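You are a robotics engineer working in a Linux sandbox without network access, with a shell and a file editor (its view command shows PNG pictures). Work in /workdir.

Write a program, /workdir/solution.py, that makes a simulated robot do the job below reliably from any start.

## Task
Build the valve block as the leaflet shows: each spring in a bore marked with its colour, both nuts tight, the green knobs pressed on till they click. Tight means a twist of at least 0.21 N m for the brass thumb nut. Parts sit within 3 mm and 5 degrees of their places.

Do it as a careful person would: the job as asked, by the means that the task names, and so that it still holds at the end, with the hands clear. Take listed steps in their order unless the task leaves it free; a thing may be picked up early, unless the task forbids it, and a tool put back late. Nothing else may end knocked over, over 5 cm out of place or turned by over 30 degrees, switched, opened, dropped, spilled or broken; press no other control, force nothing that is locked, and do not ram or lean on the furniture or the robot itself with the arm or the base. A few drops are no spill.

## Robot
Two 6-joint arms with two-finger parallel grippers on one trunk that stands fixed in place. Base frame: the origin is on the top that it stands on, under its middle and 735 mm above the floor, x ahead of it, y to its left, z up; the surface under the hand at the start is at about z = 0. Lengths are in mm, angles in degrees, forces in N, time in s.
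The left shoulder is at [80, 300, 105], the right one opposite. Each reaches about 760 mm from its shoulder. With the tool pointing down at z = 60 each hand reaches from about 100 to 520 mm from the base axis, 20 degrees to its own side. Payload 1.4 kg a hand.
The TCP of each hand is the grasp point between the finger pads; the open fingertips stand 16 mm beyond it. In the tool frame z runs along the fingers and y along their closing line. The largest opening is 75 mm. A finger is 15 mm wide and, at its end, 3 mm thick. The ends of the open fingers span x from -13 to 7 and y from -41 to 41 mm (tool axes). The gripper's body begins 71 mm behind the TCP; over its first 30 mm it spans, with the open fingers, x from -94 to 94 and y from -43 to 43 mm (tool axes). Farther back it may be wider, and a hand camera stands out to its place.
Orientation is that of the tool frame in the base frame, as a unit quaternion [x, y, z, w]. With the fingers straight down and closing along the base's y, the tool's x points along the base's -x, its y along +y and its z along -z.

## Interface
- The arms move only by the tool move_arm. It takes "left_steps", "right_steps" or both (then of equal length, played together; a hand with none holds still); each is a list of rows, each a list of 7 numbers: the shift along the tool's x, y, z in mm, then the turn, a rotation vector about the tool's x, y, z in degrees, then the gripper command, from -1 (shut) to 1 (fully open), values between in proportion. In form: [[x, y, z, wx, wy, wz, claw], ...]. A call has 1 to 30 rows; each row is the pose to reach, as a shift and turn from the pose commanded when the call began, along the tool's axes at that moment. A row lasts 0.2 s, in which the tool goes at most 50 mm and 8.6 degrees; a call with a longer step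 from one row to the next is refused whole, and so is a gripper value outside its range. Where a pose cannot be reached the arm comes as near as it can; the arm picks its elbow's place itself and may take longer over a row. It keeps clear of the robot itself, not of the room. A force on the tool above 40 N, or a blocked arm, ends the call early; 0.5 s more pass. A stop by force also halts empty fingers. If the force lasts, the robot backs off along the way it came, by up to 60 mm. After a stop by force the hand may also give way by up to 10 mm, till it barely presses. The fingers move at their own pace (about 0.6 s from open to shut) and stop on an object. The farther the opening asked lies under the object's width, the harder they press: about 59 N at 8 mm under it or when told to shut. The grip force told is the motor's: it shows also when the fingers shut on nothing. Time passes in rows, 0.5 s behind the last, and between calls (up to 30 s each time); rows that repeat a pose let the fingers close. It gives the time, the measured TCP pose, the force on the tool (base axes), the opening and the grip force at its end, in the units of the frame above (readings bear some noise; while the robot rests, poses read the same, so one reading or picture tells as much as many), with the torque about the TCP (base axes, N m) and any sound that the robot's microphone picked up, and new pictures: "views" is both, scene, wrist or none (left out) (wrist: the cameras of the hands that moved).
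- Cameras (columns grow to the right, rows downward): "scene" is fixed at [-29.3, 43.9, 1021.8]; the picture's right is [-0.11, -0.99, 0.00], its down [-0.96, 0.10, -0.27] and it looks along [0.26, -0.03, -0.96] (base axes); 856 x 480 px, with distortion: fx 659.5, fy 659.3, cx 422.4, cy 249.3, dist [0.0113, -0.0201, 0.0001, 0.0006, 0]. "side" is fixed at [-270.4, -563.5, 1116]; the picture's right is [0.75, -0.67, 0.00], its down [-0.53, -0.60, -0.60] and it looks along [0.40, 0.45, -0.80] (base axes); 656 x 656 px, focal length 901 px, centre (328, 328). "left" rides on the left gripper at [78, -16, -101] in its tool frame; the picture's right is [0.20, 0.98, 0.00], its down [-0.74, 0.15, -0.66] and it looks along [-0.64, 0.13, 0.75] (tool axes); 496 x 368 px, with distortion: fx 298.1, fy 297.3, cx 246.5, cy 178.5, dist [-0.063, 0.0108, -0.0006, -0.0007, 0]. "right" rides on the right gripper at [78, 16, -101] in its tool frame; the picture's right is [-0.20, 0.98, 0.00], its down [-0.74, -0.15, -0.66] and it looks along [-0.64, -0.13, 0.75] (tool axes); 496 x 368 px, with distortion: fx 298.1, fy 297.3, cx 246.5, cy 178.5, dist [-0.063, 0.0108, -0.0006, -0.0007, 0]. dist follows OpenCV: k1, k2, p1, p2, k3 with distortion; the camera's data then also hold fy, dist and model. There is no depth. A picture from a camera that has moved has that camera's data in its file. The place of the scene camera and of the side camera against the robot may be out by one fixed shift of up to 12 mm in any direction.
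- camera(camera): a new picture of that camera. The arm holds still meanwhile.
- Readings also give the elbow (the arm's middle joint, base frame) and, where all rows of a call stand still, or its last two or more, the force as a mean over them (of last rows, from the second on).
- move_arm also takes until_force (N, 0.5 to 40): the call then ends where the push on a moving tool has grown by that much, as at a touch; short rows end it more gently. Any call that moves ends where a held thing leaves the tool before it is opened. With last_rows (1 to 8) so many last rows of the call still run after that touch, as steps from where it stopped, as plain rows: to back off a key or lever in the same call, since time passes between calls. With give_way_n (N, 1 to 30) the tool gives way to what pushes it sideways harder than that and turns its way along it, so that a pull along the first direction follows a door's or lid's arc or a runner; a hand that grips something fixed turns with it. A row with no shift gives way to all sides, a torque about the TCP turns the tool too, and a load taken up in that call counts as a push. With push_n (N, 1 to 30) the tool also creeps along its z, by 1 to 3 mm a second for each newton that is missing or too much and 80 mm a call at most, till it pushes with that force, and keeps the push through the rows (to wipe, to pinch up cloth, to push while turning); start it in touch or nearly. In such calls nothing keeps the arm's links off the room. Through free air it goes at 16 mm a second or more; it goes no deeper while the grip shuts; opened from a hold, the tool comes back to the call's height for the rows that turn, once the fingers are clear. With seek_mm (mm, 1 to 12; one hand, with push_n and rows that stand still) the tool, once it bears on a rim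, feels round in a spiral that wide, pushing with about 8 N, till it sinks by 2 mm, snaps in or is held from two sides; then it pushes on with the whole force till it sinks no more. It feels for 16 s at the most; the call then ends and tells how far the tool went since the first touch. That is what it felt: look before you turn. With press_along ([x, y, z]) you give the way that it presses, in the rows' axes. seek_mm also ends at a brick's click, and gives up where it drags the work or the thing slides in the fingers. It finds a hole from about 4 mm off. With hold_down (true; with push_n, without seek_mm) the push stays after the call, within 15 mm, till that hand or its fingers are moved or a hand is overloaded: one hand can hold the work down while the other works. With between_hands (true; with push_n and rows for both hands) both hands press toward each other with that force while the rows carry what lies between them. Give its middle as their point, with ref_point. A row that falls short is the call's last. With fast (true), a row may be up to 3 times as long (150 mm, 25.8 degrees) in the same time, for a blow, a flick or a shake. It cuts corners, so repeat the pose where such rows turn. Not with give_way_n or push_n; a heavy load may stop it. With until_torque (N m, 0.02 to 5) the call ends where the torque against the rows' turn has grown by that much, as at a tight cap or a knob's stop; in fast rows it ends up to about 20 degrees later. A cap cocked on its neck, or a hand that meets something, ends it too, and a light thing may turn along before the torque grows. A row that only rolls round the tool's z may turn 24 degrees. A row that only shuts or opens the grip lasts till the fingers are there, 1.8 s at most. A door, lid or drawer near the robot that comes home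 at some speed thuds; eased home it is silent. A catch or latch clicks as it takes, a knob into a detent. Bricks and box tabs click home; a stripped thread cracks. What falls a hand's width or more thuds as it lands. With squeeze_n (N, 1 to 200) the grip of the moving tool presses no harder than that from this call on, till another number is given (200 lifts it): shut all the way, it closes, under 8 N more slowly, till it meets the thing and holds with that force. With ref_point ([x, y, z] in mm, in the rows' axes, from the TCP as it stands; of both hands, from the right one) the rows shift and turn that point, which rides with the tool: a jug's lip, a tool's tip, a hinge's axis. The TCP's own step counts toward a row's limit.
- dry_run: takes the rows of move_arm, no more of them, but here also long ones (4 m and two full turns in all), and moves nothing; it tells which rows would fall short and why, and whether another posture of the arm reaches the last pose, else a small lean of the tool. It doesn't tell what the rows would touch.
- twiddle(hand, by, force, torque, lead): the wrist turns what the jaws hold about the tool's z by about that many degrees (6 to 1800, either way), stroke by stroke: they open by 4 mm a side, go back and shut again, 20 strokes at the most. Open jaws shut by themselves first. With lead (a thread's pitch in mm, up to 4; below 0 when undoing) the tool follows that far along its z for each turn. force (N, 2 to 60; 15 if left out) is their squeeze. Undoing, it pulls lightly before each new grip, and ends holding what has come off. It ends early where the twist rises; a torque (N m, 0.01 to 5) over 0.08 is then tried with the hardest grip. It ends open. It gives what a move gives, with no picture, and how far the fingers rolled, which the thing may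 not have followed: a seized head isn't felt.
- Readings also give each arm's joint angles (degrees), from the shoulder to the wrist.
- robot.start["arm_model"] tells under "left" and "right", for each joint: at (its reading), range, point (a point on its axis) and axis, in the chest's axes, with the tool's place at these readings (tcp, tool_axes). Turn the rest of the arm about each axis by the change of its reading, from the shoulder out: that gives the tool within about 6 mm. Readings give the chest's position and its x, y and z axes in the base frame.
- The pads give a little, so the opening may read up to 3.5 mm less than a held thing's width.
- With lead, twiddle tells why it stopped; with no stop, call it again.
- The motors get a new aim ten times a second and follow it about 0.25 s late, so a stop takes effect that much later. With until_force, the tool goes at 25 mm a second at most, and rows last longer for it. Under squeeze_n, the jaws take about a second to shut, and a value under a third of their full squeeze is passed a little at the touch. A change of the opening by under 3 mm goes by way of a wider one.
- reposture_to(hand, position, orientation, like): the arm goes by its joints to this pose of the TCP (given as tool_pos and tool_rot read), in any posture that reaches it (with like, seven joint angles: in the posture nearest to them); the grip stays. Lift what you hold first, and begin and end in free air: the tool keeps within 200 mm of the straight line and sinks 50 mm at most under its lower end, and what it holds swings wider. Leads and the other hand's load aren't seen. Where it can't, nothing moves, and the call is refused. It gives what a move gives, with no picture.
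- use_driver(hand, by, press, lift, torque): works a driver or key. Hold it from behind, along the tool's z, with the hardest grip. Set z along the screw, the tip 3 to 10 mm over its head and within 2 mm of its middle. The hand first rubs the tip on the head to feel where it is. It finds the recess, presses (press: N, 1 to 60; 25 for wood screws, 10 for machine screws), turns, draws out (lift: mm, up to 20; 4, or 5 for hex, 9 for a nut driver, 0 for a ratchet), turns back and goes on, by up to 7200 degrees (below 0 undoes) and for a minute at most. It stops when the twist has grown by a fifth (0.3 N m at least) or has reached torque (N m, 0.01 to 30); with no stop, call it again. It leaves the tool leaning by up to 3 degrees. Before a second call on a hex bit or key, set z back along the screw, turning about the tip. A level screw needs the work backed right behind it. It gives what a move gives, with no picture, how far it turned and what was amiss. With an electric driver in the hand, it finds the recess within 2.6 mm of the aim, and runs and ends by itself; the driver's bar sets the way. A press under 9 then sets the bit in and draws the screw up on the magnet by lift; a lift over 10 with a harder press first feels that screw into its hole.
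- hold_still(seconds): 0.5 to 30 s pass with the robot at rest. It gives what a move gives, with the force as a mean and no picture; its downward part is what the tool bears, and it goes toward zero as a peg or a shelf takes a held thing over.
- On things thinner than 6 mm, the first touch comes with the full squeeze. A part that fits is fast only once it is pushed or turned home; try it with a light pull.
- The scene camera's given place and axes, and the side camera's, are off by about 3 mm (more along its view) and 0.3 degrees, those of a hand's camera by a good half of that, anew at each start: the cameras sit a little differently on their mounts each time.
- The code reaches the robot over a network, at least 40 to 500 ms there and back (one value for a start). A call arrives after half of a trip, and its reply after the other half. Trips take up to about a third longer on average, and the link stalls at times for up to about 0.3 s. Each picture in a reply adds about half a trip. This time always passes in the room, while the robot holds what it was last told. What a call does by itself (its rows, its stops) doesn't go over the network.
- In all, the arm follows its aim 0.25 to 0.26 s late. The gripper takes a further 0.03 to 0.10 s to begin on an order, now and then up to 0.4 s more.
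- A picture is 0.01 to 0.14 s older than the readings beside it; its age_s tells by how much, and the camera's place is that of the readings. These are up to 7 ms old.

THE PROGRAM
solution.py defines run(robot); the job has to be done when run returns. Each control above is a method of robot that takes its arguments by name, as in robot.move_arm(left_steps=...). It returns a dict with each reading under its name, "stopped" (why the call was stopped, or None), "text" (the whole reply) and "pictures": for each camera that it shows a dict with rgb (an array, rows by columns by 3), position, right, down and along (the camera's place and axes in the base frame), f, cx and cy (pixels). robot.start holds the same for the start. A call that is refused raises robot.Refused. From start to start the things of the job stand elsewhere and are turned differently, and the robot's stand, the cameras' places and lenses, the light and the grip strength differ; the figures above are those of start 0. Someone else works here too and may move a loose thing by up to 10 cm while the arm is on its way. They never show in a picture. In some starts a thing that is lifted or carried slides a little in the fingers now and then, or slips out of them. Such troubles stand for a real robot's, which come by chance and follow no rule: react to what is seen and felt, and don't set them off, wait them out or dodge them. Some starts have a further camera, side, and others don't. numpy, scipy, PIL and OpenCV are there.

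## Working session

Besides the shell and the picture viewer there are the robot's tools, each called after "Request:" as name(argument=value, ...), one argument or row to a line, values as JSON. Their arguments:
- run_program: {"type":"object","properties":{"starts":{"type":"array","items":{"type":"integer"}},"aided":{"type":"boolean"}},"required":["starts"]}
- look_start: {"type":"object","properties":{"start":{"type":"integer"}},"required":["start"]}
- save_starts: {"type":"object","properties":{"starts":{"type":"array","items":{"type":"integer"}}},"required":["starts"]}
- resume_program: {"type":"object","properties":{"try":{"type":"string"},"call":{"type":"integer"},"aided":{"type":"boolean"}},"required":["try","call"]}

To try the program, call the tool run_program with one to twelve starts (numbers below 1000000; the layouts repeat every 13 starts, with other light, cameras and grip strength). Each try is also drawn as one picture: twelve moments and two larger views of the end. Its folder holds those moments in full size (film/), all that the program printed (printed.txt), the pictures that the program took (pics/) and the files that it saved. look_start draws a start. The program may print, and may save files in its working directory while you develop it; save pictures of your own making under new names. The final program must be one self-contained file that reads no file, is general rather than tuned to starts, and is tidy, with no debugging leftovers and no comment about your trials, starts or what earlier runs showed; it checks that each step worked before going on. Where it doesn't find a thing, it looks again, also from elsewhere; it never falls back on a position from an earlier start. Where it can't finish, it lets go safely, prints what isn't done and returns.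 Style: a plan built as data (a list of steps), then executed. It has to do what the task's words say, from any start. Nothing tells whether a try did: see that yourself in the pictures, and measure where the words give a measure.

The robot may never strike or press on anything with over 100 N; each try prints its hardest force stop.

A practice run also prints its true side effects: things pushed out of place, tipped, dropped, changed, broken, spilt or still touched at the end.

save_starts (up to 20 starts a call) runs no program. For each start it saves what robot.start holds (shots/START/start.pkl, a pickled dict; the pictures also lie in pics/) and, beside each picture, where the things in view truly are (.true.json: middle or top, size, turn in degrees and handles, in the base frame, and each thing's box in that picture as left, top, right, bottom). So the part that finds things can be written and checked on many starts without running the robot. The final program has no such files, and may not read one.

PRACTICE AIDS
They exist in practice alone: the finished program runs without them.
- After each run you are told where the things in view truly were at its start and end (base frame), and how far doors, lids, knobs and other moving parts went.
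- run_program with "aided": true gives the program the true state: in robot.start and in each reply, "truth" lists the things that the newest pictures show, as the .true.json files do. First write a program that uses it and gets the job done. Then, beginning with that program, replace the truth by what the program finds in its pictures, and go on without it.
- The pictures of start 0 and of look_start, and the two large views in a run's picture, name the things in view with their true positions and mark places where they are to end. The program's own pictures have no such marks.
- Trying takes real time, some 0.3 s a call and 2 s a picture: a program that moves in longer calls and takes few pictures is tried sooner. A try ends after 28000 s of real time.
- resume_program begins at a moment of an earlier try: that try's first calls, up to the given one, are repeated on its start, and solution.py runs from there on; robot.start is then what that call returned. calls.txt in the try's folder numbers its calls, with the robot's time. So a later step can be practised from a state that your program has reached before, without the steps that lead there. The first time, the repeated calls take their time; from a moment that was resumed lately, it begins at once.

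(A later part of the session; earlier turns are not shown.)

```bash
cd /workdir && sed -i "s/print(' \\\\n'\*900+'SUMMARY left'/print('SUMMARY left'/" exp/dev.py && tail -2 exp/dev.py && cat src/a_geom.py src/b_view.py
```

```text
def summary(job):
    print('SUMMARY left',len(job.to_do),'calls',job.robot.n,'wall %.0f cpu %.0f'%(_time.time()-T0,_time.process_time()),'MB',__import__('resource').getrusage(0).ru_maxrss//1024); print('\n'.join(NOTES[-14:]))
import collections
import copy
import functools
import itertools
import math

import cv2
import numpy as np
from scipy import ndimage
from scipy.spatial.transform import Rotation

HANDS = ("left", "right")
UP = np.array([0.0, 0.0, 1.0])
DOWN = np.diag([-1.0, 1.0, -1.0])


# ---------------------------------------------------------------- geometry

def rot(vec):
    return cv2.Rodrigues(np.asarray(vec, float))[0]


def rot_vec(R):
    return Rotation.from_matrix(R).as_rotvec()


def rot_x(a):
    c, s = math.cos(a), math.sin(a)
    return np.array([[1, 0, 0], [0, c, -s], [0, s, c]])


def rot_y(a):
    c, s = math.cos(a), math.sin(a)
    return np.array([[c, 0, s], [0, 1, 0], [-s, 0, c]])


def rot_z(a):
    c, s = math.cos(a), math.sin(a)
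    return np.array([[c, -s, 0], [s, c, 0], [0, 0, 1]])


def frame(R=np.eye(3), p=(0, 0, 0)):
    F = np.eye(4)
    F[:3, :3], F[:3, 3] = R, p
    return F


def shift(x=0.0, y=0.0, z=0.0):
    return frame(p=(x, y, z))


def inv(F):
    return frame(F[:3, :3].T, -F[:3, :3].T @ F[:3, 3])


def apply(F, points):
    return np.asarray(points, float) @ F[:3, :3].T + F[:3, 3]


def unit(v):
    return v / np.maximum(np.linalg.norm(v, axis=-1, keepdims=True), 1e-12)


def norm(v):
    return float(np.linalg.norm(v))


def wrap(a):
    return (a + math.pi) % (2 * math.pi) - math.pi


def nudge(F, x):
    """F moved by x[:3] and turned by x[3:] about its own origin, both in the outer axes."""
    return frame(rot(x[3:6]) @ F[:3, :3], F[:3, 3] + x[:3])


def gap(A, B):
    """The nudge that takes A to B."""
    return np.r_[B[:3, 3] - A[:3, 3], rot_vec(B[:3, :3] @ A[:3, :3].T)]


def yaw_of(F):
    return math.atan2(F[1, 0], F[0, 0])


def tilt_of(F):
    return math.acos(min(1.0, abs(F[2, 2])))


def tool_down(p, yaw, pitch=0.0):
    """The tool at p, its camera looking toward yaw, its fingers leaning that way by pitch."""
    return frame(rot_z(yaw) @ rot_y(-pitch) @ DOWN, p)


# ---------------------------------------------------------------- kinematics

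SIDE = {"left": 1.0, "right": -1.0}
UPPER_ARM, FOREARM, WRIST_DROP = 264.0, (245.0, 60.0), 74.0
WRIST_IN_TOOL = np.array([-44.0, 0.0, -166.25])
JOINT_LOW = np.radians([-148, -88, -88, -88, -88, -118])
JOINT_HIGH = np.radians([148, 118, 85, 88, 88, 118])
JOINT_YIELD = np.radians([0, 0.43, 0.1, 1.5, 1.5, 0]) / 300


def arm_base(hand):
    return np.array([60.0, 300.0 * SIDE[hand], 105.0])


def read_joints(hand, angles):
    a, s = angles, SIDE[hand]
    return np.radians([-s * a[0], a[1], a[3] - 90, a[4] - 90, s * (a[5] - 90), s * a[6]]) + [0, 0, 0, math.pi / 2, 0, 0]


def chain(hand, q):
    """The tool's pose, and a point on each joint's axis with that axis."""
    R0 = rot_z(q[0])
    R1, R2, R3 = R0 @ rot_y(q[1]), R0 @ rot_y(q[1] + q[2]), R0 @ rot_y(q[1] + q[2] + q[3] - math.pi / 2)
    R4 = R3 @ rot_x(q[4])
    R5 = R4 @ rot_z(q[5]) @ DOWN
    p0 = arm_base(hand)
    p1 = p0 + 20.0 * R0[:, 0]
    p2 = p1 + UPPER_ARM * R1[:, 2]
    p3 = p2 + FOREARM[0] * R2[:, 0] + FOREARM[1] * R2[:, 2]
    p4 = p3 - WRIST_DROP * R3[:, 2]
    side = R0[:, 1]
    return (frame(R5, p4 - R5 @ WRIST_IN_TOOL), np.array([p0, p1, p2, p3, p4, p4]),
            np.array([UP, side, side, side, R3[:, 0], R4[:, 2]]))


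def forward(hand, q):
    return chain(hand, q)[0]


def jacobian(hand, q):
    F, points, axes = chain(hand, q)
    return np.hstack([np.cross(axes, F[:3, 3] - points), axes]).T


def inverse(hand, F):
    """Joint angles for a tool pose, elbow up, or None where the arm is too short."""
    w = apply(F, WRIST_IN_TOOL) - arm_base(hand)
    q0 = math.atan2(w[1], w[0])
    M = rot_z(-q0) @ F[:3, :3] @ DOWN
    q4 = math.asin(max(-1.0, min(1.0, -M[1, 2])))
    pitch, q5 = math.atan2(M[0, 2], M[2, 2]), math.atan2(M[1, 0], M[1, 1])
    r = math.hypot(w[0], w[1]) - 20.0 + WRIST_DROP * math.sin(pitch)
    z = w[2] + WRIST_DROP * math.cos(pitch)
    fore, d = math.hypot(*FOREARM), math.hypot(r, z)
    c = (d * d - UPPER_ARM ** 2 - fore ** 2) / (2 * UPPER_ARM * fore)
    if abs(c) > 0.995:
        return None
    bend = math.acos(c)
    q1 = math.atan2(r, z) - math.atan2(fore * math.sin(bend), UPPER_ARM + fore * c)
    q2 = bend - math.atan2(*FOREARM)
    return np.array([q0, q1, q2, pitch - q1 - q2 + math.pi / 2, q4, q5])


def flex(q):
    """How far the joints yield to the arm's own weight, unseen by the motors."""
    hand = -157 * math.sin(q[1] + q[2] + q[3] - math.pi / 2) - 22 * math.cos(q[5])
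    fore = hand + FOREARM[0] * math.cos(q[1] + q[2]) + FOREARM[1] * math.sin(q[1] + q[2])
    sideways = -83 * math.sin(q[4]) + 22 * math.sin(q[5])
    return JOINT_YIELD * (0, fore + UPPER_ARM * math.sin(q[1]), fore, hand, sideways, 0)


def joint_margin(q):
    return -1.0 if q is None else float(min((q - JOINT_LOW).min(), (JOINT_HIGH - q).min()))


def read_pose(reply, hand):
    return frame(Rotation.from_quat(reply[hand + "_tool_rot"]).as_matrix(), reply[hand + "_tool_pos"])
# ---------------------------------------------------------------- pictures

class View:
    """A picture with its lens; pose is the camera's place in the base frame."""

    def __init__(self, picture, pose=None):
        self.raw, self.gains = np.asarray(picture["rgb"]), np.ones(3, np.float32)
        self.f = np.array([picture["f"], picture.get("fy", picture["f"])], float)
        self.c = np.array([picture["cx"], picture["cy"]], float)
        self.dist = np.array(picture.get("dist", np.zeros(5)), float)
        self.size = np.array(self.raw.shape[1::-1])
        self.free = np.ones(self.raw.shape[:2], np.float32)
        if pose is None:
            axes = np.array([picture["right"], picture["down"], picture["along"]], float).T
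            pose = frame(Rotation.from_matrix(axes).as_matrix(), picture["position"])
        self.pose = pose

    @property
    def rgb(self):
        return cv2.transform(self.raw.astype(np.float32), np.diag(self.gains))

    def pixels(self, P):
        """Pixels of points given in the camera's own frame."""
        z = np.maximum(P[..., 2], 1.0)
        x, y = np.clip(P[..., 0] / z, -1.6, 1.6), np.clip(P[..., 1] / z, -1.6, 1.6)
        k1, k2, p1, p2, k3 = self.dist
        r2 = x * x + y * y
        g = 1 + r2 * (k1 + r2 * (k2 + r2 * k3))
        u = x * g + 2 * p1 * x * y + p2 * (r2 + 2 * x * x)
        v = y * g + p1 * (r2 + 2 * y * y) + 2 * p2 * x * y
        return np.stack([u, v], -1) * self.f + self.c

    def project(self, P):
        return self.pixels(apply(inv(self.pose), P))

    def own_rays(self, uv):
        K = np.array([[self.f[0], 0, self.c[0]], [0, self.f[1], self.c[1]], [0, 0, 1]])
        xy = cv2.undistortPoints(np.asarray(uv, float).reshape(-1, 1, 2), K, self.dist)[:, 0]
        return unit(np.c_[xy, np.ones(len(xy))]).reshape(np.shape(uv)[:-1] + (3,))

    def rays(self, uv):
        return self.own_rays(uv) @ self.pose[:3, :3].T

    def on_plane(self, uv, z):
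        d, o = self.rays(uv), self.pose[:3, 3]
        return o + d * ((z - o[2]) / np.minimum(d[..., 2:], -1e-3))

    def sees(self, uv):
        return sample(self.free, uv, 0.0) > 0.99

    def hide(self, points):
        """Takes what lies behind these points for unseen."""
        P = apply(inv(self.pose), points)
        hull = cv2.convexHull(np.round(self.pixels(P[P[:, 2] > 15])).astype(np.int32))
        cv2.fillConvexPoly(self.free, hull, 0.0)
        cv2.polylines(self.free, [hull], True, 0.0, 7)

    def masked(self, free):
        view = copy.copy(self)
        view.free = free
        return view

    def balance(self, gain):
        """Evens out the colour cast by the grey gripper and the exposure by the bench's wood; where little wood
        shows, gain is kept. Gives the gain."""
        w, h = self.size
        grey = self.raw[int(0.82 * h):, int(0.32 * w):int(0.68 * w)].reshape(-1, 3)
        grey = grey[grey[:, 1] >= np.median(grey[:, 1])].mean(0) + 0.1
        self.gains = (grey[1] / grey).astype(np.float32)
        seen = self.rgb[::3, ::3][self.free[::3, ::3] > 0] + 1
        wood = (np.abs(seen / seen[:, 1:2] - WOOD / WOOD[1]) < 0.06).all(1) & (seen[:, 1] > 60)
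        if wood.mean() > 0.15:
            gain = float(WOOD[1] / np.median(seen[wood, 1]))
        self.gains = self.gains * np.float32(gain)
        return gain

    def channel(self, name):
        return CHANNELS[name](self).astype(np.float32)


def sample(image, uv, outside=None):
    uv = np.asarray(uv, np.float32)
    flat = uv.reshape(-1, 2)
    if not len(flat):
        return np.zeros(uv.shape[:-1] + image.shape[2:], np.float32)
    pad = -len(flat) % 512
    grid = np.vstack([flat, np.zeros((pad, 2), np.float32)]).reshape(-1, 512, 2)
    border = cv2.BORDER_REPLICATE if outside is None else cv2.BORDER_CONSTANT
    out = cv2.remap(image, grid, None, cv2.INTER_LINEAR, borderMode=border, borderValue=outside or 0.0)
    return out.reshape((-1,) + image.shape[2:])[:len(flat)].reshape(uv.shape[:-1] + image.shape[2:])


def _mix(view, weights):
    return cv2.transform(view.raw.astype(np.float32), (view.gains * np.array(weights, np.float32))[None])


def _share(view, weights):
    return _mix(view, weights) / (_mix(view, (1, 1, 1)) + 20.0)


def _tinted(view, red, blue, green):
    """1 where the ratios of red and of blue to green, and green itself, lie within these bounds."""
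    r, g, b = cv2.split(cv2.GaussianBlur(view.rgb, (0, 0), 1.0))
    return (r > red[0] * g) & (r < red[1] * g) & (b > blue[0] * g) & (b < blue[1] * g) & (g > green[0]) & (g < green[1])


WOOD = np.array([161.5, 140.0, 106.0])
CHANNELS = {
    "light": lambda v: _mix(v, (0.33, 0.34, 0.33)),
    "red": lambda v: _mix(v, (1, -0.6, -0.4)),
    "green": lambda v: _mix(v, (-1, 1, 0)),
    "blue": lambda v: _mix(v, (-0.8, -0.2, 1)),
    "brass": lambda v: _mix(v, (-0.2, 1, -1)),
    "redness": lambda v: _share(v, (1, -1.5, 0.5)),
    "greenness": lambda v: _share(v, (-1, 1, 0)),
    "blueness": lambda v: np.minimum(_share(v, (-1, 0, 1)), _share(v, (0, -1.5, 1.5))),
    "brassness": lambda v: _share(v, (-0.25, 1.25, -1)) - 2 * np.maximum(_share(v, (-1, 1, 0)), 0),
    "warmth": lambda v: 300 * _share(v, (1, 0, -1)),
    "sheen": lambda v: 60 * np.log(_mix(v, (0, 0, 1)) + 10),
    "wood": lambda v: _tinted(v, (1.09, 1.22), (0.68, 0.82), (35, 235)),
    "cork": lambda v: _tinted(v, (1.27, 1.62), (0.5, 0.76), (25, 200)),
    "orange": lambda v: _tinted(v, (1.62, 2.3), (0.55, 0.82), (30, 160)),
    "steel": lambda v: _tinted(v, (0.9, 1.07), (0.88, 1.15), (85, 500)),
}


def blobs(mask, least, most=1e9):
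    n, labels, stats, centres = cv2.connectedComponentsWithStats(mask.astype(np.uint8), connectivity=4)
    return [(centres[k], stats[k, 4], labels == k) for k in range(1, n) if least <= stats[k, 4] <= most]


# ---------------------------------------------------------------- fitting outlines to edges

DARK_LINE = 2


class Outline:
    """Points on a thing's edges: at, out (the way across the edge), face (normal of the face that must be
    turned to the camera), the channel to look in, and whether it rises (1) or falls (-1) going out, does
    either (0), or has a DARK_LINE there."""

    def __init__(self, parts=()):
        self.parts = list(parts)

    def add(self, at, out, channel, sign, face=UP, weight=1.0):
        at = np.asarray(at, float).reshape(-1, 3)
        self.parts.append((at, np.broadcast_to(out, at.shape), np.broadcast_to(face, at.shape), channel, sign, weight))
        return self

    def line(self, a, b, out, n, *args, **kwargs):
        t = (np.arange(n)[:, None] + 0.5) / n
        return self.add(np.array(a) * (1 - t) + np.array(b) * t, np.array(out, float), *args, **kwargs)

    def circle(self, centre, radius, n, *args, **kwargs):
        return self.add(np.array(centre) + radius * ring(n), ring(n), *args, **kwargs)

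    def cylinder(self, eye, low, high, radius, channel, sign=-1, ends=(True, True), weight=1.0):
        """The silhouette of a cylinder about the z axis, as seen from eye."""
        flat = eye * (1, 1, 0)
        toward, limit = unit(flat), radius / max(norm(flat), 1e-6)
        for s in (1, -1) if limit < 1 else ():
            out = limit * toward + s * math.sqrt(1 - limit ** 2) * np.cross(UP, toward)
            self.line(radius * out + low * UP, radius * out + high * UP, out, int((high - low) / 2.5) + 2, channel, sign,
                      unit(flat - radius * out), weight)
        around = ring(int(3 * radius) + 6)
        for z, way, wanted in zip((low, high), (-1, 1), ends):
            facing = (eye[2] - z) * way > 0
            rim = around[(around @ toward < limit) == facing]
            if wanted and len(rim):
                self.add(radius * rim + z * UP, rim, channel, sign, UP * np.sign(eye[2] - z), weight)
        return self

    def join(self, other, F):
        """Adds another outline that stands at F."""
        self.parts += [(apply(F, at), out @ F[:3, :3].T, face @ F[:3, :3].T, *rest) for at, out, face, *rest in other.parts]
        return self

    def patch(self, centre, u, v, nu, nv, *args, **kwargs):
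        c, u, v = (np.array(a, float) for a in (centre, u, v))
        for s in (1, -1):
            self.line(c + s * v - 0.88 * u, c + s * v + 0.88 * u, unit(s * v), nu, *args, **kwargs)
            self.line(c + s * u - 0.7 * v, c + s * u + 0.7 * v, unit(s * u), nv, *args, **kwargs)
        return self


def ring(n):
    a = 2 * math.pi * (np.arange(n) + 0.5) / n
    return np.c_[np.cos(a), np.sin(a), np.zeros(n)]


def match_edges(view, outline, F, reach, least=3.0):
    """For the outline at F (camera frame): its points, and the edge found near each with normal and weight."""
    at, out, face = (np.vstack([p[k] for p in outline.parts]) for k in range(3))
    count = [len(p[0]) for p in outline.parts]
    names, sign, weight = (np.repeat([p[k] for p in outline.parts], count) for k in (3, 4, 5))
    P, R = apply(F, at), F[:3, :3]
    uv = view.pixels(P)
    along = view.pixels(P + 0.1 * np.cross(face, out) @ R.T) - uv
    normal = unit(along[:, ::-1] * (1, -1))
    normal *= np.sign(((view.pixels(P + 0.1 * out @ R.T) - uv) * normal).sum(1, keepdims=True))
    keep = ((face @ R.T * unit(P)).sum(1) < -0.12) & (P[:, 2] > 20)
    keep &= view.sees(uv + 2 * normal) & view.sees(uv - 2 * normal)
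    at, uv, normal, names, sign, weight = (a[keep] for a in (at, uv, normal, names, sign, weight))
    steps = np.arange(-reach - 1.5, reach + 1.51, 0.5)
    line = uv[:, None] + steps[:, None] * normal[:, None]
    side = 0.7 * normal[:, None, ::-1] * (1, -1)
    profile = np.zeros(line.shape[:2], np.float32)
    for name in set(names):
        m = names == name
        profile[m] = sum(sample(view.channel(name), line[m] + s * side[m]) for s in (-1, 0, 1)) / 3
    slope = (profile[:, 4:] - profile[:, :-4] + profile[:, 3:-1] - profile[:, 1:-3]) / 3
    groove = np.minimum(profile[:, 4:], profile[:, :-4]) - profile[:, 2:-2]
    groove = 2 * groove + (profile[:, 4:] + profile[:, :-4]) / 2 - profile[:, 2:-2]
    slope = np.select([sign[:, None] == 0, sign[:, None] == DARK_LINE], [np.abs(slope), groove], slope * sign[:, None])
    slope = slope * view.sees(line[:, 2:-2])
    steps = steps[2:-2]
    peak = (slope[:, 1:-1] >= slope[:, :-2]) & (slope[:, 1:-1] > slope[:, 2:])
    k = np.argmax(slope[:, 1:-1] * peak * (1 - 0.5 * (steps[1:-1] / reach) ** 2), 1) + 1
    i = np.arange(len(k))
    a, b, c = slope[i, k - 1], slope[i, k], slope[i, k + 1]
    offset = steps[k] + 0.25 * (a - c) / np.minimum(a - 2 * b + c, -1e-6)
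    found = peak[i, k - 1] & (b > least)
    return at, uv + np.clip(offset, -reach, reach)[:, None] * normal, normal, weight * found * np.minimum(1.0, b / (3 * least))


class Fit:
    """A fitted pose in the base frame, the share and count of seen points that lie on edges, and what the edges tell."""

    def __init__(self, pose, share, count, info):
        self.pose, self.share, self.count, self.info = pose, share, count, info


def fit_outline(views, outline, start, spread, reaches=(6, 4, 2.5, 2), prior=None, noise=0.8):
    """Moves the outline from start onto the edges in one or more pictures; spread is how far from the prior it may
    be (six standard deviations, or a covariance). outline may be a function of the camera's place in its frame."""
    views = views if isinstance(views, list) else [views]
    prior = start if prior is None else prior
    spread = np.asarray(spread, float)
    stiff = np.diag(spread ** -2.0) if spread.ndim == 1 else np.linalg.inv(spread)
    F = start
    for reach in reaches:
        shapes = [outline(apply(inv(F), view.pose[:3, 3])) if callable(outline) else outline for view in views]
        matches = [match_edges(view, shape, inv(view.pose) @ F, reach) for view, shape in zip(views, shapes)]
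        weight = np.concatenate([m[3] for m in matches])
        if (weight > 0).sum() < 4:
            return Fit(F, 0.0, 0, np.zeros((6, 6)))
        for scale in (0.6 * reach, 0.35 * reach, 0.25 * reach):
            miss, J = (np.concatenate(a) for a in zip(*[edge_misses(view, F, *m[:3]) for view, m in zip(views, matches)]))
            w = weight / (1 + (miss / scale) ** 2) ** 2 / noise ** 2
            info = J.T @ (J * w[:, None])
            F = nudge(F, np.linalg.solve(info + stiff, J.T @ (w * miss) - stiff @ gap(prior, F)))
    good = (weight > 0) & (np.abs(miss) < 0.8)
    return Fit(F, float(good.mean()), int(good.sum()), info)


def edge_misses(view, F, at, uv, normal):
    """How far each point lies from its edge, in pixels, and how that changes with a nudge of F."""
    to_camera, arm = inv(view.pose), at @ F[:3, :3].T
    P = apply(to_camera, arm + F[:3, 3])
    here = view.pixels(P)
    J = np.stack([((view.pixels(P + 0.01 * e) - here) * normal).sum(1) for e in to_camera[:3, :3].T], 1) / 0.01
    return ((uv - here) * normal).sum(1), np.hstack([J, np.cross(arm, J)])


def fit_points(view, points, uv, start, spread, weight=1.0):
    """The pose near start at which a thing's points fall on the pixels uv."""
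    F, stiff = start, np.diag(np.asarray(spread, float) ** -2.0)
    for _ in range(3):
        arm = points @ F[:3, :3].T
        here = view.project(arm + F[:3, 3])
        J = np.stack([view.project(arm + F[:3, 3] + 0.01 * e) - here for e in np.eye(3)], 2) / 0.01
        J = np.concatenate([J, np.cross(arm[:, None], J)], 2).reshape(-1, 6)
        F = nudge(F, np.linalg.solve(weight * J.T @ J + stiff, weight * J.T @ (uv - here).ravel() - stiff @ gap(start, F)))
    return F
```

```bash
cd /workdir && cat src/c_space.py src/d_arm.py src/e_block.py src/f_calibrate.py
```

```text
# ---------------------------------------------------------------- room to move

def solid(F, hx, hy, hz, round_by=0.0):
    """A box about F with half sizes hx, hy, hz, grown in its x-y plane by round_by (so also a cylinder)."""
    return np.r_[F[:3, :3].ravel(), F[:3, 3], hx, hy, hz, round_by]


def rod(a, b, radius):
    a, b = np.asarray(a, float), np.asarray(b, float)
    return solid(frame(axes_along(b - a), (a + b) / 2), 0, 0, norm(b - a) / 2, radius)


def axes_along(z):
    z = unit(np.asarray(z, float))
    x = unit(np.cross((0.0, 1.0, 0.0) if abs(z[1]) < 0.9 else (1.0, 0.0, 0.0), z))
    return np.array([x, np.cross(z, x), z]).T


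def distances(points, solids):
    """Signed distance of each point from the nearest solid."""
    if not len(solids):
        return np.full(len(points), 1e3)
    S = np.asarray(solids)
    local = np.abs((points[None] - S[:, None, 9:12]) @ S[:, :9].reshape(-1, 3, 3)) - S[:, None, 12:15]
    x, y, z = local[..., 0], local[..., 1], local[..., 2]
    flat = np.hypot(np.maximum(x, 0), np.maximum(y, 0)) + np.minimum(np.maximum(x, y), 0) - S[:, 15:]
    return (np.hypot(np.maximum(flat, 0), np.maximum(z, 0)) + np.minimum(np.maximum(flat, z), 0)).min(0)


def near_solids(solids, centre, reach):
    S = np.asarray(solids).reshape(-1, 16)
    return S[np.linalg.norm(S[:, 9:12] - centre, axis=1) - np.linalg.norm(S[:, 12:15], axis=1) - S[:, 15] < reach]


FULL_OPENING = 75.0
# A finger's cross sections in the tool frame: z, front x, back x, thickness.
FINGER = np.array([(16, 6, -7, 3), (9, 7, -13, 4), (0, 7, -19, 5), (-11, 7, -25, 6.8), (-20, 7, -30, 10.5),
                   (-31, 7, -36, 15), (-42, 8, -44, 19.5), (-53, 8, -60, 24), (-62, 9, -94, 24)], float)
FINGER_POINTS = np.array([(x, y, z) for z, front, back, thick in FINGER for y in (0.0, thick)
                          for x in np.linspace(front, back, int((front - back) / 9) + 2)])
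HAND_BODY = np.array([(x, y, -81, 10) for x in np.linspace(2, -84, 6) for y in np.linspace(-34, 34, 5)], float)
MAST = [rod((0, 0, 0), (0, 0, 100), 58), rod((0, -4, 100), (-220, -8, 700), 30)]


def hand_balls(hand, width):
    """Balls (x, y, z, radius) in the tool frame that stand for the fingers, the gripper's body and the camera."""
    one = FINGER_POINTS + (0, width / 2, 0)
    points = np.vstack([one, one * (1, -1, 1)])
    y = -16 * SIDE[hand]
    return np.vstack([np.c_[points, np.zeros(len(points))], HAND_BODY,
                      [(86, y, -110, 19), (50, y / 2, -112, 9), (-44, 0, -110, 36), (-80, 0, -92, 20)]])


def link_balls(hand, q):
    """Balls in the base frame for the wrist and the forearm."""
    _, p, axes = chain(hand, q)
    along = [p[2] + (p[3] - p[2]) * t for t in (0.0, 0.35, 0.7, 1.0)]
    return np.c_[np.array(along + [p[4], p[4] + 68 * axes[4]]), (50, 42, 42, 45, 40, 46)]


def own_solids(hand, q):
    _, p, _ = chain(hand, q)
    return [rod(p[0] * (1, 1, 0), p[0] + (0, 0, 35), 52), rod(p[1], p[2], 38)]


def arm_solids(hand, q):
    F, p, axes = chain(hand, q)
    return [own_solids(hand, q)[0], rod(p[1], p[2] + 40 * unit(p[2] - p[1]), 75), rod(p[2], p[3], 80),
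            rod(p[3], p[4] + 80 * axes[4], 75), solid(F @ shift(0, 0, -80), 120, 85, 120)]


def gripper_mask(view, mount, width, margin=4, behind=-45.0):
    """1 where the hand's camera looks past its own gripper, of whose fingers all counts from x = behind on."""
    mask = np.zeros(view.raw.shape[:2], np.uint8)
    to_camera = inv(mount)
    pieces = [[(x, y, z) for x in (11, -60) for y in (-46, 46) for z in (-61, -100)]]
    for s in (1, -1):
        for a, b in zip(FINGER[:-1], FINGER[1:]):
            pieces.append([(x, s * (width / 2 + y), z) for z, front, back, thick in (a, b)
                           for x in (front, max(back + 3, behind)) for y in (0, thick - 0.5)])
    for piece in pieces:
        uv = view.pixels(apply(to_camera, piece))
        cv2.fillConvexPoly(mask, cv2.convexHull(np.round(uv).astype(np.int32)), 1)
    return 1.0 - cv2.dilate(mask, cv2.getStructuringElement(cv2.MORPH_ELLIPSE, (2 * margin + 1,) * 2)).astype(np.float32)


def finger_outline(width, eye):
    """The open fingers' silhouette in the tool frame, as seen from eye."""
    outline = Outline()
    edges = (((6.5, 2.55, 14), (7, 5.7, -6), 10, 1), ((7, 6.55, -12), (7, 20.7, -46), 16, 1), ((-13, -0.15, 8), (-42, 0.15, -40), 20, -1))
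    for s in (1, -1):
        for a, b, n, way in edges:
            a, b = ((np.array(p) + (0, width / 2, 0)) * (1, s, 1) for p in (a, b))
            out = unit(np.cross(b - a, eye - a))
            face = unit(np.cross(out, b - a))
            outline.line(a, b, out * np.sign(out[1] * s * way), n, "light", 1, face * np.sign(face @ (eye - a)))
        outline.add((6, s * (width / 2 + 1.2), 15.2), UP, "light", 1, np.array([1.0, 0.0, 0.0]), 5.0)
    return outline
# ---------------------------------------------------------------- one arm

FRICTION_BAND = np.radians([0.22, 0.55, 0.48, 0.3, 0.33, 0.35])
JOINT_STIFFNESS = np.array([80.0, 80.0, 80.0, 10.0, 10.0, 10.0]) * 1000


class Trouble(Exception):
    """A step did not work."""


class Arm:
    """Keeps the commanded pose and maps between true poses and what the motors read."""

    def __init__(self, robot, hand):
        self.robot, self.hand = robot, hand
        self.offset, self.stand = np.zeros(6), frame()
        self.first_mount = self.mount = self.find_mount(robot.start)
        self.command = read_pose(robot.start, hand)
        self.lead, self.sag = np.zeros(6), np.zeros(6)
        self.opening = FULL_OPENING
        self.gain = 1.0
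        self.held, self.grip = None, None
        self.heard, self.calibrated = "", False
        self.take_readings(robot.start)

    def find_mount(self, reply):
        """The camera's true place in the tool frame, from how the open fingers show in its picture."""
        picture = reply["pictures"][self.hand]
        given = inv(read_pose(reply, self.hand)) @ View(picture).pose
        fit = fit_outline(View(picture, given), lambda eye: finger_outline(reply[self.hand + "_width"], eye), frame(),
                          (3, 3, 3, 0.002, 0.002, 0.002), (10, 7, 4, 2.5, 2))
        return inv(fit.pose) @ given if fit.share > 0.5 else given

    def take_readings(self, reply):
        pose, angles = read_pose(reply, self.hand), read_joints(self.hand, reply[self.hand + "_joint angles"])
        pose[:3, :3] = rot(0.6 * gap(pose, forward(self.hand, angles))[3:]) @ pose[:3, :3]
        q = inverse(self.hand, pose)
        self.read = angles if q is None else angles + wrap(q - angles)
        self.width = reply[self.hand + "_width"]
        self.heard += " " + reply["heard"] if reply.get("heard") else ""
        self.reply = reply

    @property
    def q(self):
        return self.read + self.offset

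    @property
    def pose(self):
        return self.pose_at(self.q)

    def pose_at(self, q):
        return self.stand @ forward(self.hand, q + flex(q))

    def solve(self, F, margin=0.025):
        """True joint angles for a true pose, or None if the joints don't allow it."""
        q = inverse(self.hand, inv(self.stand) @ F)
        return q - flex(q) if q is not None and joint_margin(q - flex(q) - self.offset) > margin else None

    def lifted(self, F, rise):
        """True joint angles for the tool so far above F, leaning outward as little as the wrist needs."""
        axis = unit(np.cross(F[:3, 3] - arm_base(self.hand), UP))
        postures = (self.solve(nudge(F, np.r_[0, 0, rise, lean * axis])) for lean in np.arange(0, 0.6, 0.03))
        return next((q for q in postures if q is not None), None)

    def line(self, goal, step=15.0, start=None):
        """Joint angles along the straight way to a pose."""
        start = self.pose if start is None else start
        d = gap(start, goal)
        n = int(max(norm(d[:3]) / step, norm(d[3:]) / (step * 0.004))) + 1
        path = [self.solve(nudge(start, d * k / n), 0.0) for k in range(1, n + 1)]
        return None if any(q is None for q in path) else path

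    def sweep(self, goal, start=None, pace=1.0):
        """Joint angles along the joints' own way to a posture, eased at both ends."""
        start = self.q if start is None else start
        poses = [forward(self.hand, start + (goal - start) * t) for t in np.linspace(0, 1, 9)]
        steps = np.array([gap(a, b) for a, b in zip(poses, poses[1:])])
        size = 8 / pace * max(np.linalg.norm(steps[:, :3], axis=1).max() / 36, np.linalg.norm(steps[:, 3:], axis=1).max() / 0.105)
        shares = np.ones(int(size) + 1) if size < 1.5 else np.r_[0.5, np.ones(int(size)), 0.5]
        return [start + (goal - start) * t for t in np.cumsum(shares) / shares.sum()]

    def balls(self, width=None, part=None, grip=None):
        """The hand, and the part that it holds or would hold, as balls in the tool frame."""
        part, grip = (self.held, self.grip) if part is None else (part, grip)
        balls = hand_balls(self.hand, max(self.width, self.opening) if width is None else width)
        if part is None:
            return balls
        load = part.balls()
        return np.vstack([balls, np.c_[apply(grip, load[:, :3]), load[:, 3]]])

    def aim(self, q, push=0.0):
        """What to tell the motors so that the soft, rubbing joints go to q and press down by push."""
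        spring = jacobian(self.hand, q)[2] * ((self.held.weight if self.held else 0.0) - push) / JOINT_STIFFNESS
        aim = q - self.offset + self.sag + FRICTION_BAND * self.lead + spring
        return forward(self.hand, np.clip(aim, JOINT_LOW + 0.002, JOINT_HIGH - 0.002))

    def aims(self, path, push):
        out, last = [], self.q
        for q, force in zip(path, np.broadcast_to(push, len(path))):
            self.lead = np.clip(self.lead + (q - last) / 0.002, -1, 1)
            out.append(self.aim(q, force))
            last = q
        return out

    def play(self, poses, look=False, **options):
        """Sends poses as the motors are to read them; gives the last reply."""
        rows, last = [], self.command
        for pose in poses:
            d = gap(last, pose)
            n = int(max(norm(d[:3]) / 47, norm(d[3:]) / 0.14)) + 1
            rows += [nudge(last, d * k / n) for k in range(1, n + 1)]
            last = pose
        claw = 2 * self.opening / FULL_OPENING - 1
        while rows:
            n = 1
            while n < min(30, len(rows)) and norm(gap(self.command, rows[n])[3:]) < 2.6:
                n += 1
            part, rows = rows[:n], rows[n:]
            steps = [inv(self.command) @ pose for pose in part]
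            steps = [[float(a) for a in (*D[:3, 3], *np.degrees(rot_vec(D[:3, :3])), claw)] for D in steps]
            views = "wrist" if look and not rows else "none"
            reply = self.robot.move_arm(**{self.hand + "_steps": steps}, views=views, **options)
            self.take_readings(reply)
            self.command = part[-1]
            stopped = reply["stopped"] or "out of reach" in reply["text"] and "out of reach"
            if stopped:
                self.regain_command()
            if self.held and self.width < 0.85 * self.held.kind.width - 2:
                part, self.held = self.held, None
                raise Trouble("the %s slipped out of the %s hand" % (part.kind.name, self.hand))
            if stopped:
                raise Trouble("the %s arm was stopped: %s" % (self.hand, stopped))
        return self.reply

    def regain_command(self):
        """After the robot has moved by itself, sets its commanded pose to where the tool stands."""
        self.command, self.lead = forward(self.hand, self.read), np.zeros(6)
        try:
            self.take_readings(self.robot.reposture_to(
                hand=self.hand, position=[float(a) for a in self.command[:3, 3]],
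                orientation=[float(a) for a in Rotation.from_matrix(self.command[:3, :3]).as_quat()]))
        except self.robot.Refused:
            pass

    def follow(self, path, push=0.0, look=False, rest=False, **options):
        """Moves along a path of true joint angles. With rest, the motors end without strain; with look, gives the
        picture at the end."""
        if path is None:
            raise Trouble("the %s arm cannot go that way" % self.hand)
        aims = self.aims(path, push)
        if look or rest:
            self.lead = np.zeros(6)
            aims += [aims[-1], self.aim(path[-1])]
        reply = self.play(aims, look, **options)
        return self.view(reply["pictures"][self.hand]) if look else None

    def reach(self, *goals, step=7.0, look=False):
        """Goes straight from goal to goal through free air, and learns from its miss how the joints sag."""
        path, start = [], self.pose
        for goal in goals:
            leg = self.line(goal, step, start)
            if leg is None:
                raise Trouble("the %s arm cannot go that way" % self.hand)
            path, start = path + leg, goal
        view = self.follow(path, look=look, rest=True)
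        self.sag = np.clip(self.sag + 0.3 * np.clip(path[-1] - self.q, -0.005, 0.005), -0.008, 0.008)
        return view

    def centre(self, goal, point, lever=0.0, within=0.6):
        """Small turns of the wrist alone bring a point of the tool (and, by that lever, its heading) over its goal."""
        for _ in range(3):
            miss = np.r_[(apply(goal, point) - apply(self.pose, point))[:2], gap(self.pose, goal)[5]]
            if norm(miss * (1, 1, lever)) < within:
                break
            J = jacobian(self.hand, self.q)[:, 3:]
            J[:3] += np.cross(J[3:].T, self.pose[:3, :3] @ point).T
            turn = np.r_[0, 0, 0, np.clip(np.linalg.solve(J[[0, 1, 5]], miss * (1, 1, lever > 0)), -0.02, 0.02)]
            self.follow([self.q + turn], rest=True)

    def rise(self, by, look=False):
        """Lifts the tool straight up."""
        start = self.pose
        path = [self.lifted(start, z) for z in np.linspace(0, by, int(by / 9) + 2)[1:]]
        return self.follow([q for q in path if q is not None] or None, look=look)

    def twist(self):
        """The clockwise twist that the tool gives, in N m: as the last joint strains, and as the robot reckons it."""
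        strain = self.read[5] - inverse(self.hand, self.command)[5]
        return (strain - FRICTION_BAND[5]) * JOINT_STIFFNESS[5] / 1000, self.reply[self.hand + "_torque"][2]

    def grasp(self, squeeze):
        self.opening = 0.0
        self.play([self.command], squeeze_n=float(squeeze))

    def open(self, width):
        self.opening = min(width, FULL_OPENING)
        self.play([self.command])

    def look(self):
        reply = self.robot.camera(camera=self.hand)
        return self.view(reply["pictures"][self.hand])

    def view(self, picture):
        view = View(picture, self.pose @ self.mount)
        view.arm, view.read = self, self.read
        view.free = gripper_mask(view, self.mount, self.width)
        if self.held:
            view.hide(apply(self.pose @ self.grip, self.held.balls()[:, :3]))
        self.gain = view.balance(self.gain)
        return view
# ---------------------------------------------------------------- the valve body
# Its frame lies in the middle of its top face, x along the row of bores, z up.

BODY_HEIGHT = 50.0
HALF_LENGTH, HALF_WIDTH = 116.0, 25.0
BORES = (np.arange(4) - 1.5) * 38.0
STUDS, STUD_HEIGHT = (-100.0, 100.0), 32.0
TOP_MARKS = np.array([(x, y, 0.0) for x in BORES for y in (-19.5, 19.5)])
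ACROSS = np.array([0.0, 1.0, 0.0])


def plate_edges(outline, z, channel, sign, weight=1.0):
    for s in (1, -1):
        outline.line((-112, s * HALF_WIDTH, z), (112, s * HALF_WIDTH, z), (0, s, 0), 28, channel, sign, weight=weight)
        outline.line((s * HALF_LENGTH, -22, z), (s * HALF_LENGTH, 22, z), (s, 0, 0), 10, channel, sign, weight=weight)
    return outline


def body_outline(colours, covered=False):
    outline = Outline()
    for x, colour in zip(BORES, colours):
        for s in (1, -1):
            outline.patch((x, s * 25.1, -10), (12, 0, 0), (0, 0, 6.2), 8, 4, colour, -1, face=s * ACROSS)
            if not covered:
                outline.patch((x, s * 19.5, 0), (12, 0, 0), (0, 3.5, 0), 8, 3, colour, -1)
    return outline


def coloured_spots(view):
    spots = [(centre, "red") for centre, _, _ in blobs(view.channel("redness") * view.free > 0.22, 14, 4000)]
    return spots + [(centre, "blue") for centre, _, _ in blobs(view.channel("blueness") * view.free > 0.14, 14, 4000)]


def search_body(view):
    """Looks for the two rows of colour marks anywhere in a picture; gives the body's fit and its bores' colours."""
    spots = coloured_spots(view)
    if len(spots) < 8:
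        return None
    uv, names = np.array([s[0] for s in spots]), np.array([s[1] for s in spots])
    flat = view.on_plane(uv, BODY_HEIGHT)[:, :2] @ (1, 1j)
    model, found = TOP_MARKS[:, :2] @ (1, 1j), {}
    for i, j in zip(*np.nonzero((np.abs(np.abs(flat[:, None] - flat) - 39) < 12) & (names[:, None] == names))):
        expected = flat[i] + (model - model[2]) * (flat[j] - flat[i]) / 39j
        for _ in range(3):
            apart = np.abs(expected[:, None] - flat)
            pick, close = apart.argmin(1), apart.min(1) < 13
            if close.sum() < 5:
                break
            basis = np.c_[TOP_MARKS[:, :2], np.ones(8)]
            expected = basis @ np.linalg.lstsq(basis[close], flat[pick[close]], rcond=None)[0]
        if close.all() and len(set(pick)) == 8 and (names[pick[::2]] == names[pick[1::2]]).all():
            found[tuple(pick)] = None
    best = None
    for pick in map(list, found):
        middle, along = flat[pick].mean(), flat[pick[6:]].sum() - flat[pick[:2]].sum()
        start = frame(rot_z(np.angle(along)), (middle.real, middle.imag, BODY_HEIGHT))
        start = fit_points(view, TOP_MARKS, uv[pick], start, (60, 60, 60, 0.2, 0.2, 0.3))
        colours = [str(name) for name in names[pick[::2]]]
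        fit = fit_outline(view, body_outline(colours), start, (30, 30, 30, 0.15, 0.15, 0.2), (3, 2.5, 2))
        if fit.count > 120 and tilt_of(fit.pose) < 0.4 and (best is None or fit.count > best[0].count):
            best = fit, colours
    return best
# ---------------------------------------------------------------- calibrating the arms on what they see
# An arm's errors: six joint offsets, the shift (3) and tilt (2) of its stand, and the shift and turn of its camera.

JOINT_PLAY = np.radians([0.1, 0.06, 0.06, 0.08, 0.08, 0.25])
ARM_DOUBT = np.r_[np.radians([1.2, 1, 1.2, 4, 2, 4]), 1.5, 2, 1.5, np.radians([0.9, 1.2]), 0.35, 0.35, 0.35, np.radians([0.25] * 3)]
ERRORS = len(ARM_DOUBT)
STANDS_DIFFER = math.radians(0.5)


class Sighting:
    """A thing that stands level, as fitted in one picture; kept in the camera's frame."""

    def __init__(self, view, thing, fit):
        R = np.kron(np.eye(2), view.pose[:3, :3])
        self.view, self.thing, self.seen = view, thing, inv(view.pose) @ fit.pose
        self.doubt = np.linalg.inv(R.T @ fit.info @ R + np.diag([1e-4] * 3 + [0.1] * 3))


def arm_effects(arm, read, point):
    """How a thing at point seems to move with each of the arm's errors."""
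    F, points, axes = chain(arm.hand, read + arm.offset)
    R, point, level = F[:3, :3].T, apply(inv(arm.stand), point), np.eye(2, 3)
    return np.vstack([np.hstack([np.cross(axes, point - points), axes]), np.eye(3, 6), np.hstack([np.cross(level, point), level]),
                      np.hstack([R, 0 * R]), np.hstack([np.cross(R, point - apply(F, arm.mount[:3, 3])), R])]).T


def replace_view(view):
    view.pose = view.arm.pose_at(view.read + view.arm.offset) @ view.arm.mount


def arms_prior(arms):
    """Readings are about right in place, though not in angle, where the hand hangs straight ahead of its shoulder;
    and the two stands lean about alike."""
    W = np.zeros((2 * ERRORS, 2 * ERRORS))
    for k, arm in enumerate(arms.values()):
        home = tool_down(arm_base(arm.hand) + (320, 0, 0), 0.0)
        A = np.eye(ERRORS)
        A[6:9, :11] = arm_effects(arm, inverse(arm.hand, home) - arm.offset, home[:3, 3])[:3, :11]
        W[k * ERRORS:(k + 1) * ERRORS, k * ERRORS:(k + 1) * ERRORS] = A.T * ARM_DOUBT ** -2.0 @ A
    apart = (np.eye(2, 2 * ERRORS, 9) - np.eye(2, 2 * ERRORS, ERRORS + 9)) / STANDS_DIFFER
    W += apart.T @ apart
    return W, -W @ np.concatenate([np.r_[a.offset, gap(frame(), a.stand)[:5], gap(a.first_mount, a.mount)] for a in arms.values()])


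def calibrate(arms, sightings):
    """Adjusts the arms' errors and the things' places until all sightings agree."""
    things = list(dict.fromkeys(s.thing for s in sightings))
    own, size = 2 * ERRORS, 2 * ERRORS + 3 * len(things)
    for turn in range(10):
        H, g = 1e-5 * np.eye(size), np.zeros(size)
        H[:own, :own], g[:own] = arms_prior(arms)
        for s in sightings:
            replace_view(s.view)
            seen, R = s.view.pose @ s.seen, np.kron(np.eye(2), s.view.pose[:3, :3])
            effects = arm_effects(s.view.arm, s.view.read, seen[:3, 3])
            W = np.linalg.inv(R @ s.doubt @ R.T + effects[:, :6] * JOINT_PLAY ** 2 @ effects[:, :6].T
                              + np.diag([0.05] * 3 + [1e-6] * 3))
            miss, J = gap(seen, s.thing.pose), np.zeros((6, size))
            k, n = ERRORS * HANDS.index(s.view.arm.hand), own + 3 * things.index(s.thing)
            J[:, k:k + ERRORS], J[[0, 1, 5], [n, n + 1, n + 2]] = effects, -1
            if turn > 3:
                W = W / (1 + miss @ W @ miss / 12)
            H, g = H + J.T @ W @ J, g + J.T @ W @ miss
        x = np.linalg.solve(H, g)
        for arm, change in zip(arms.values(), x[:own].reshape(2, ERRORS)):
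            arm.offset, arm.mount = arm.offset + change[:6], nudge(arm.mount, change[11:])
            arm.stand = nudge(arm.stand, np.r_[change[6:11], 0])
        for thing, change in zip(things, x[own:].reshape(-1, 3)):
            thing.pose = nudge(thing.pose, np.r_[change[:2], 0, 0, 0, change[2]])
```

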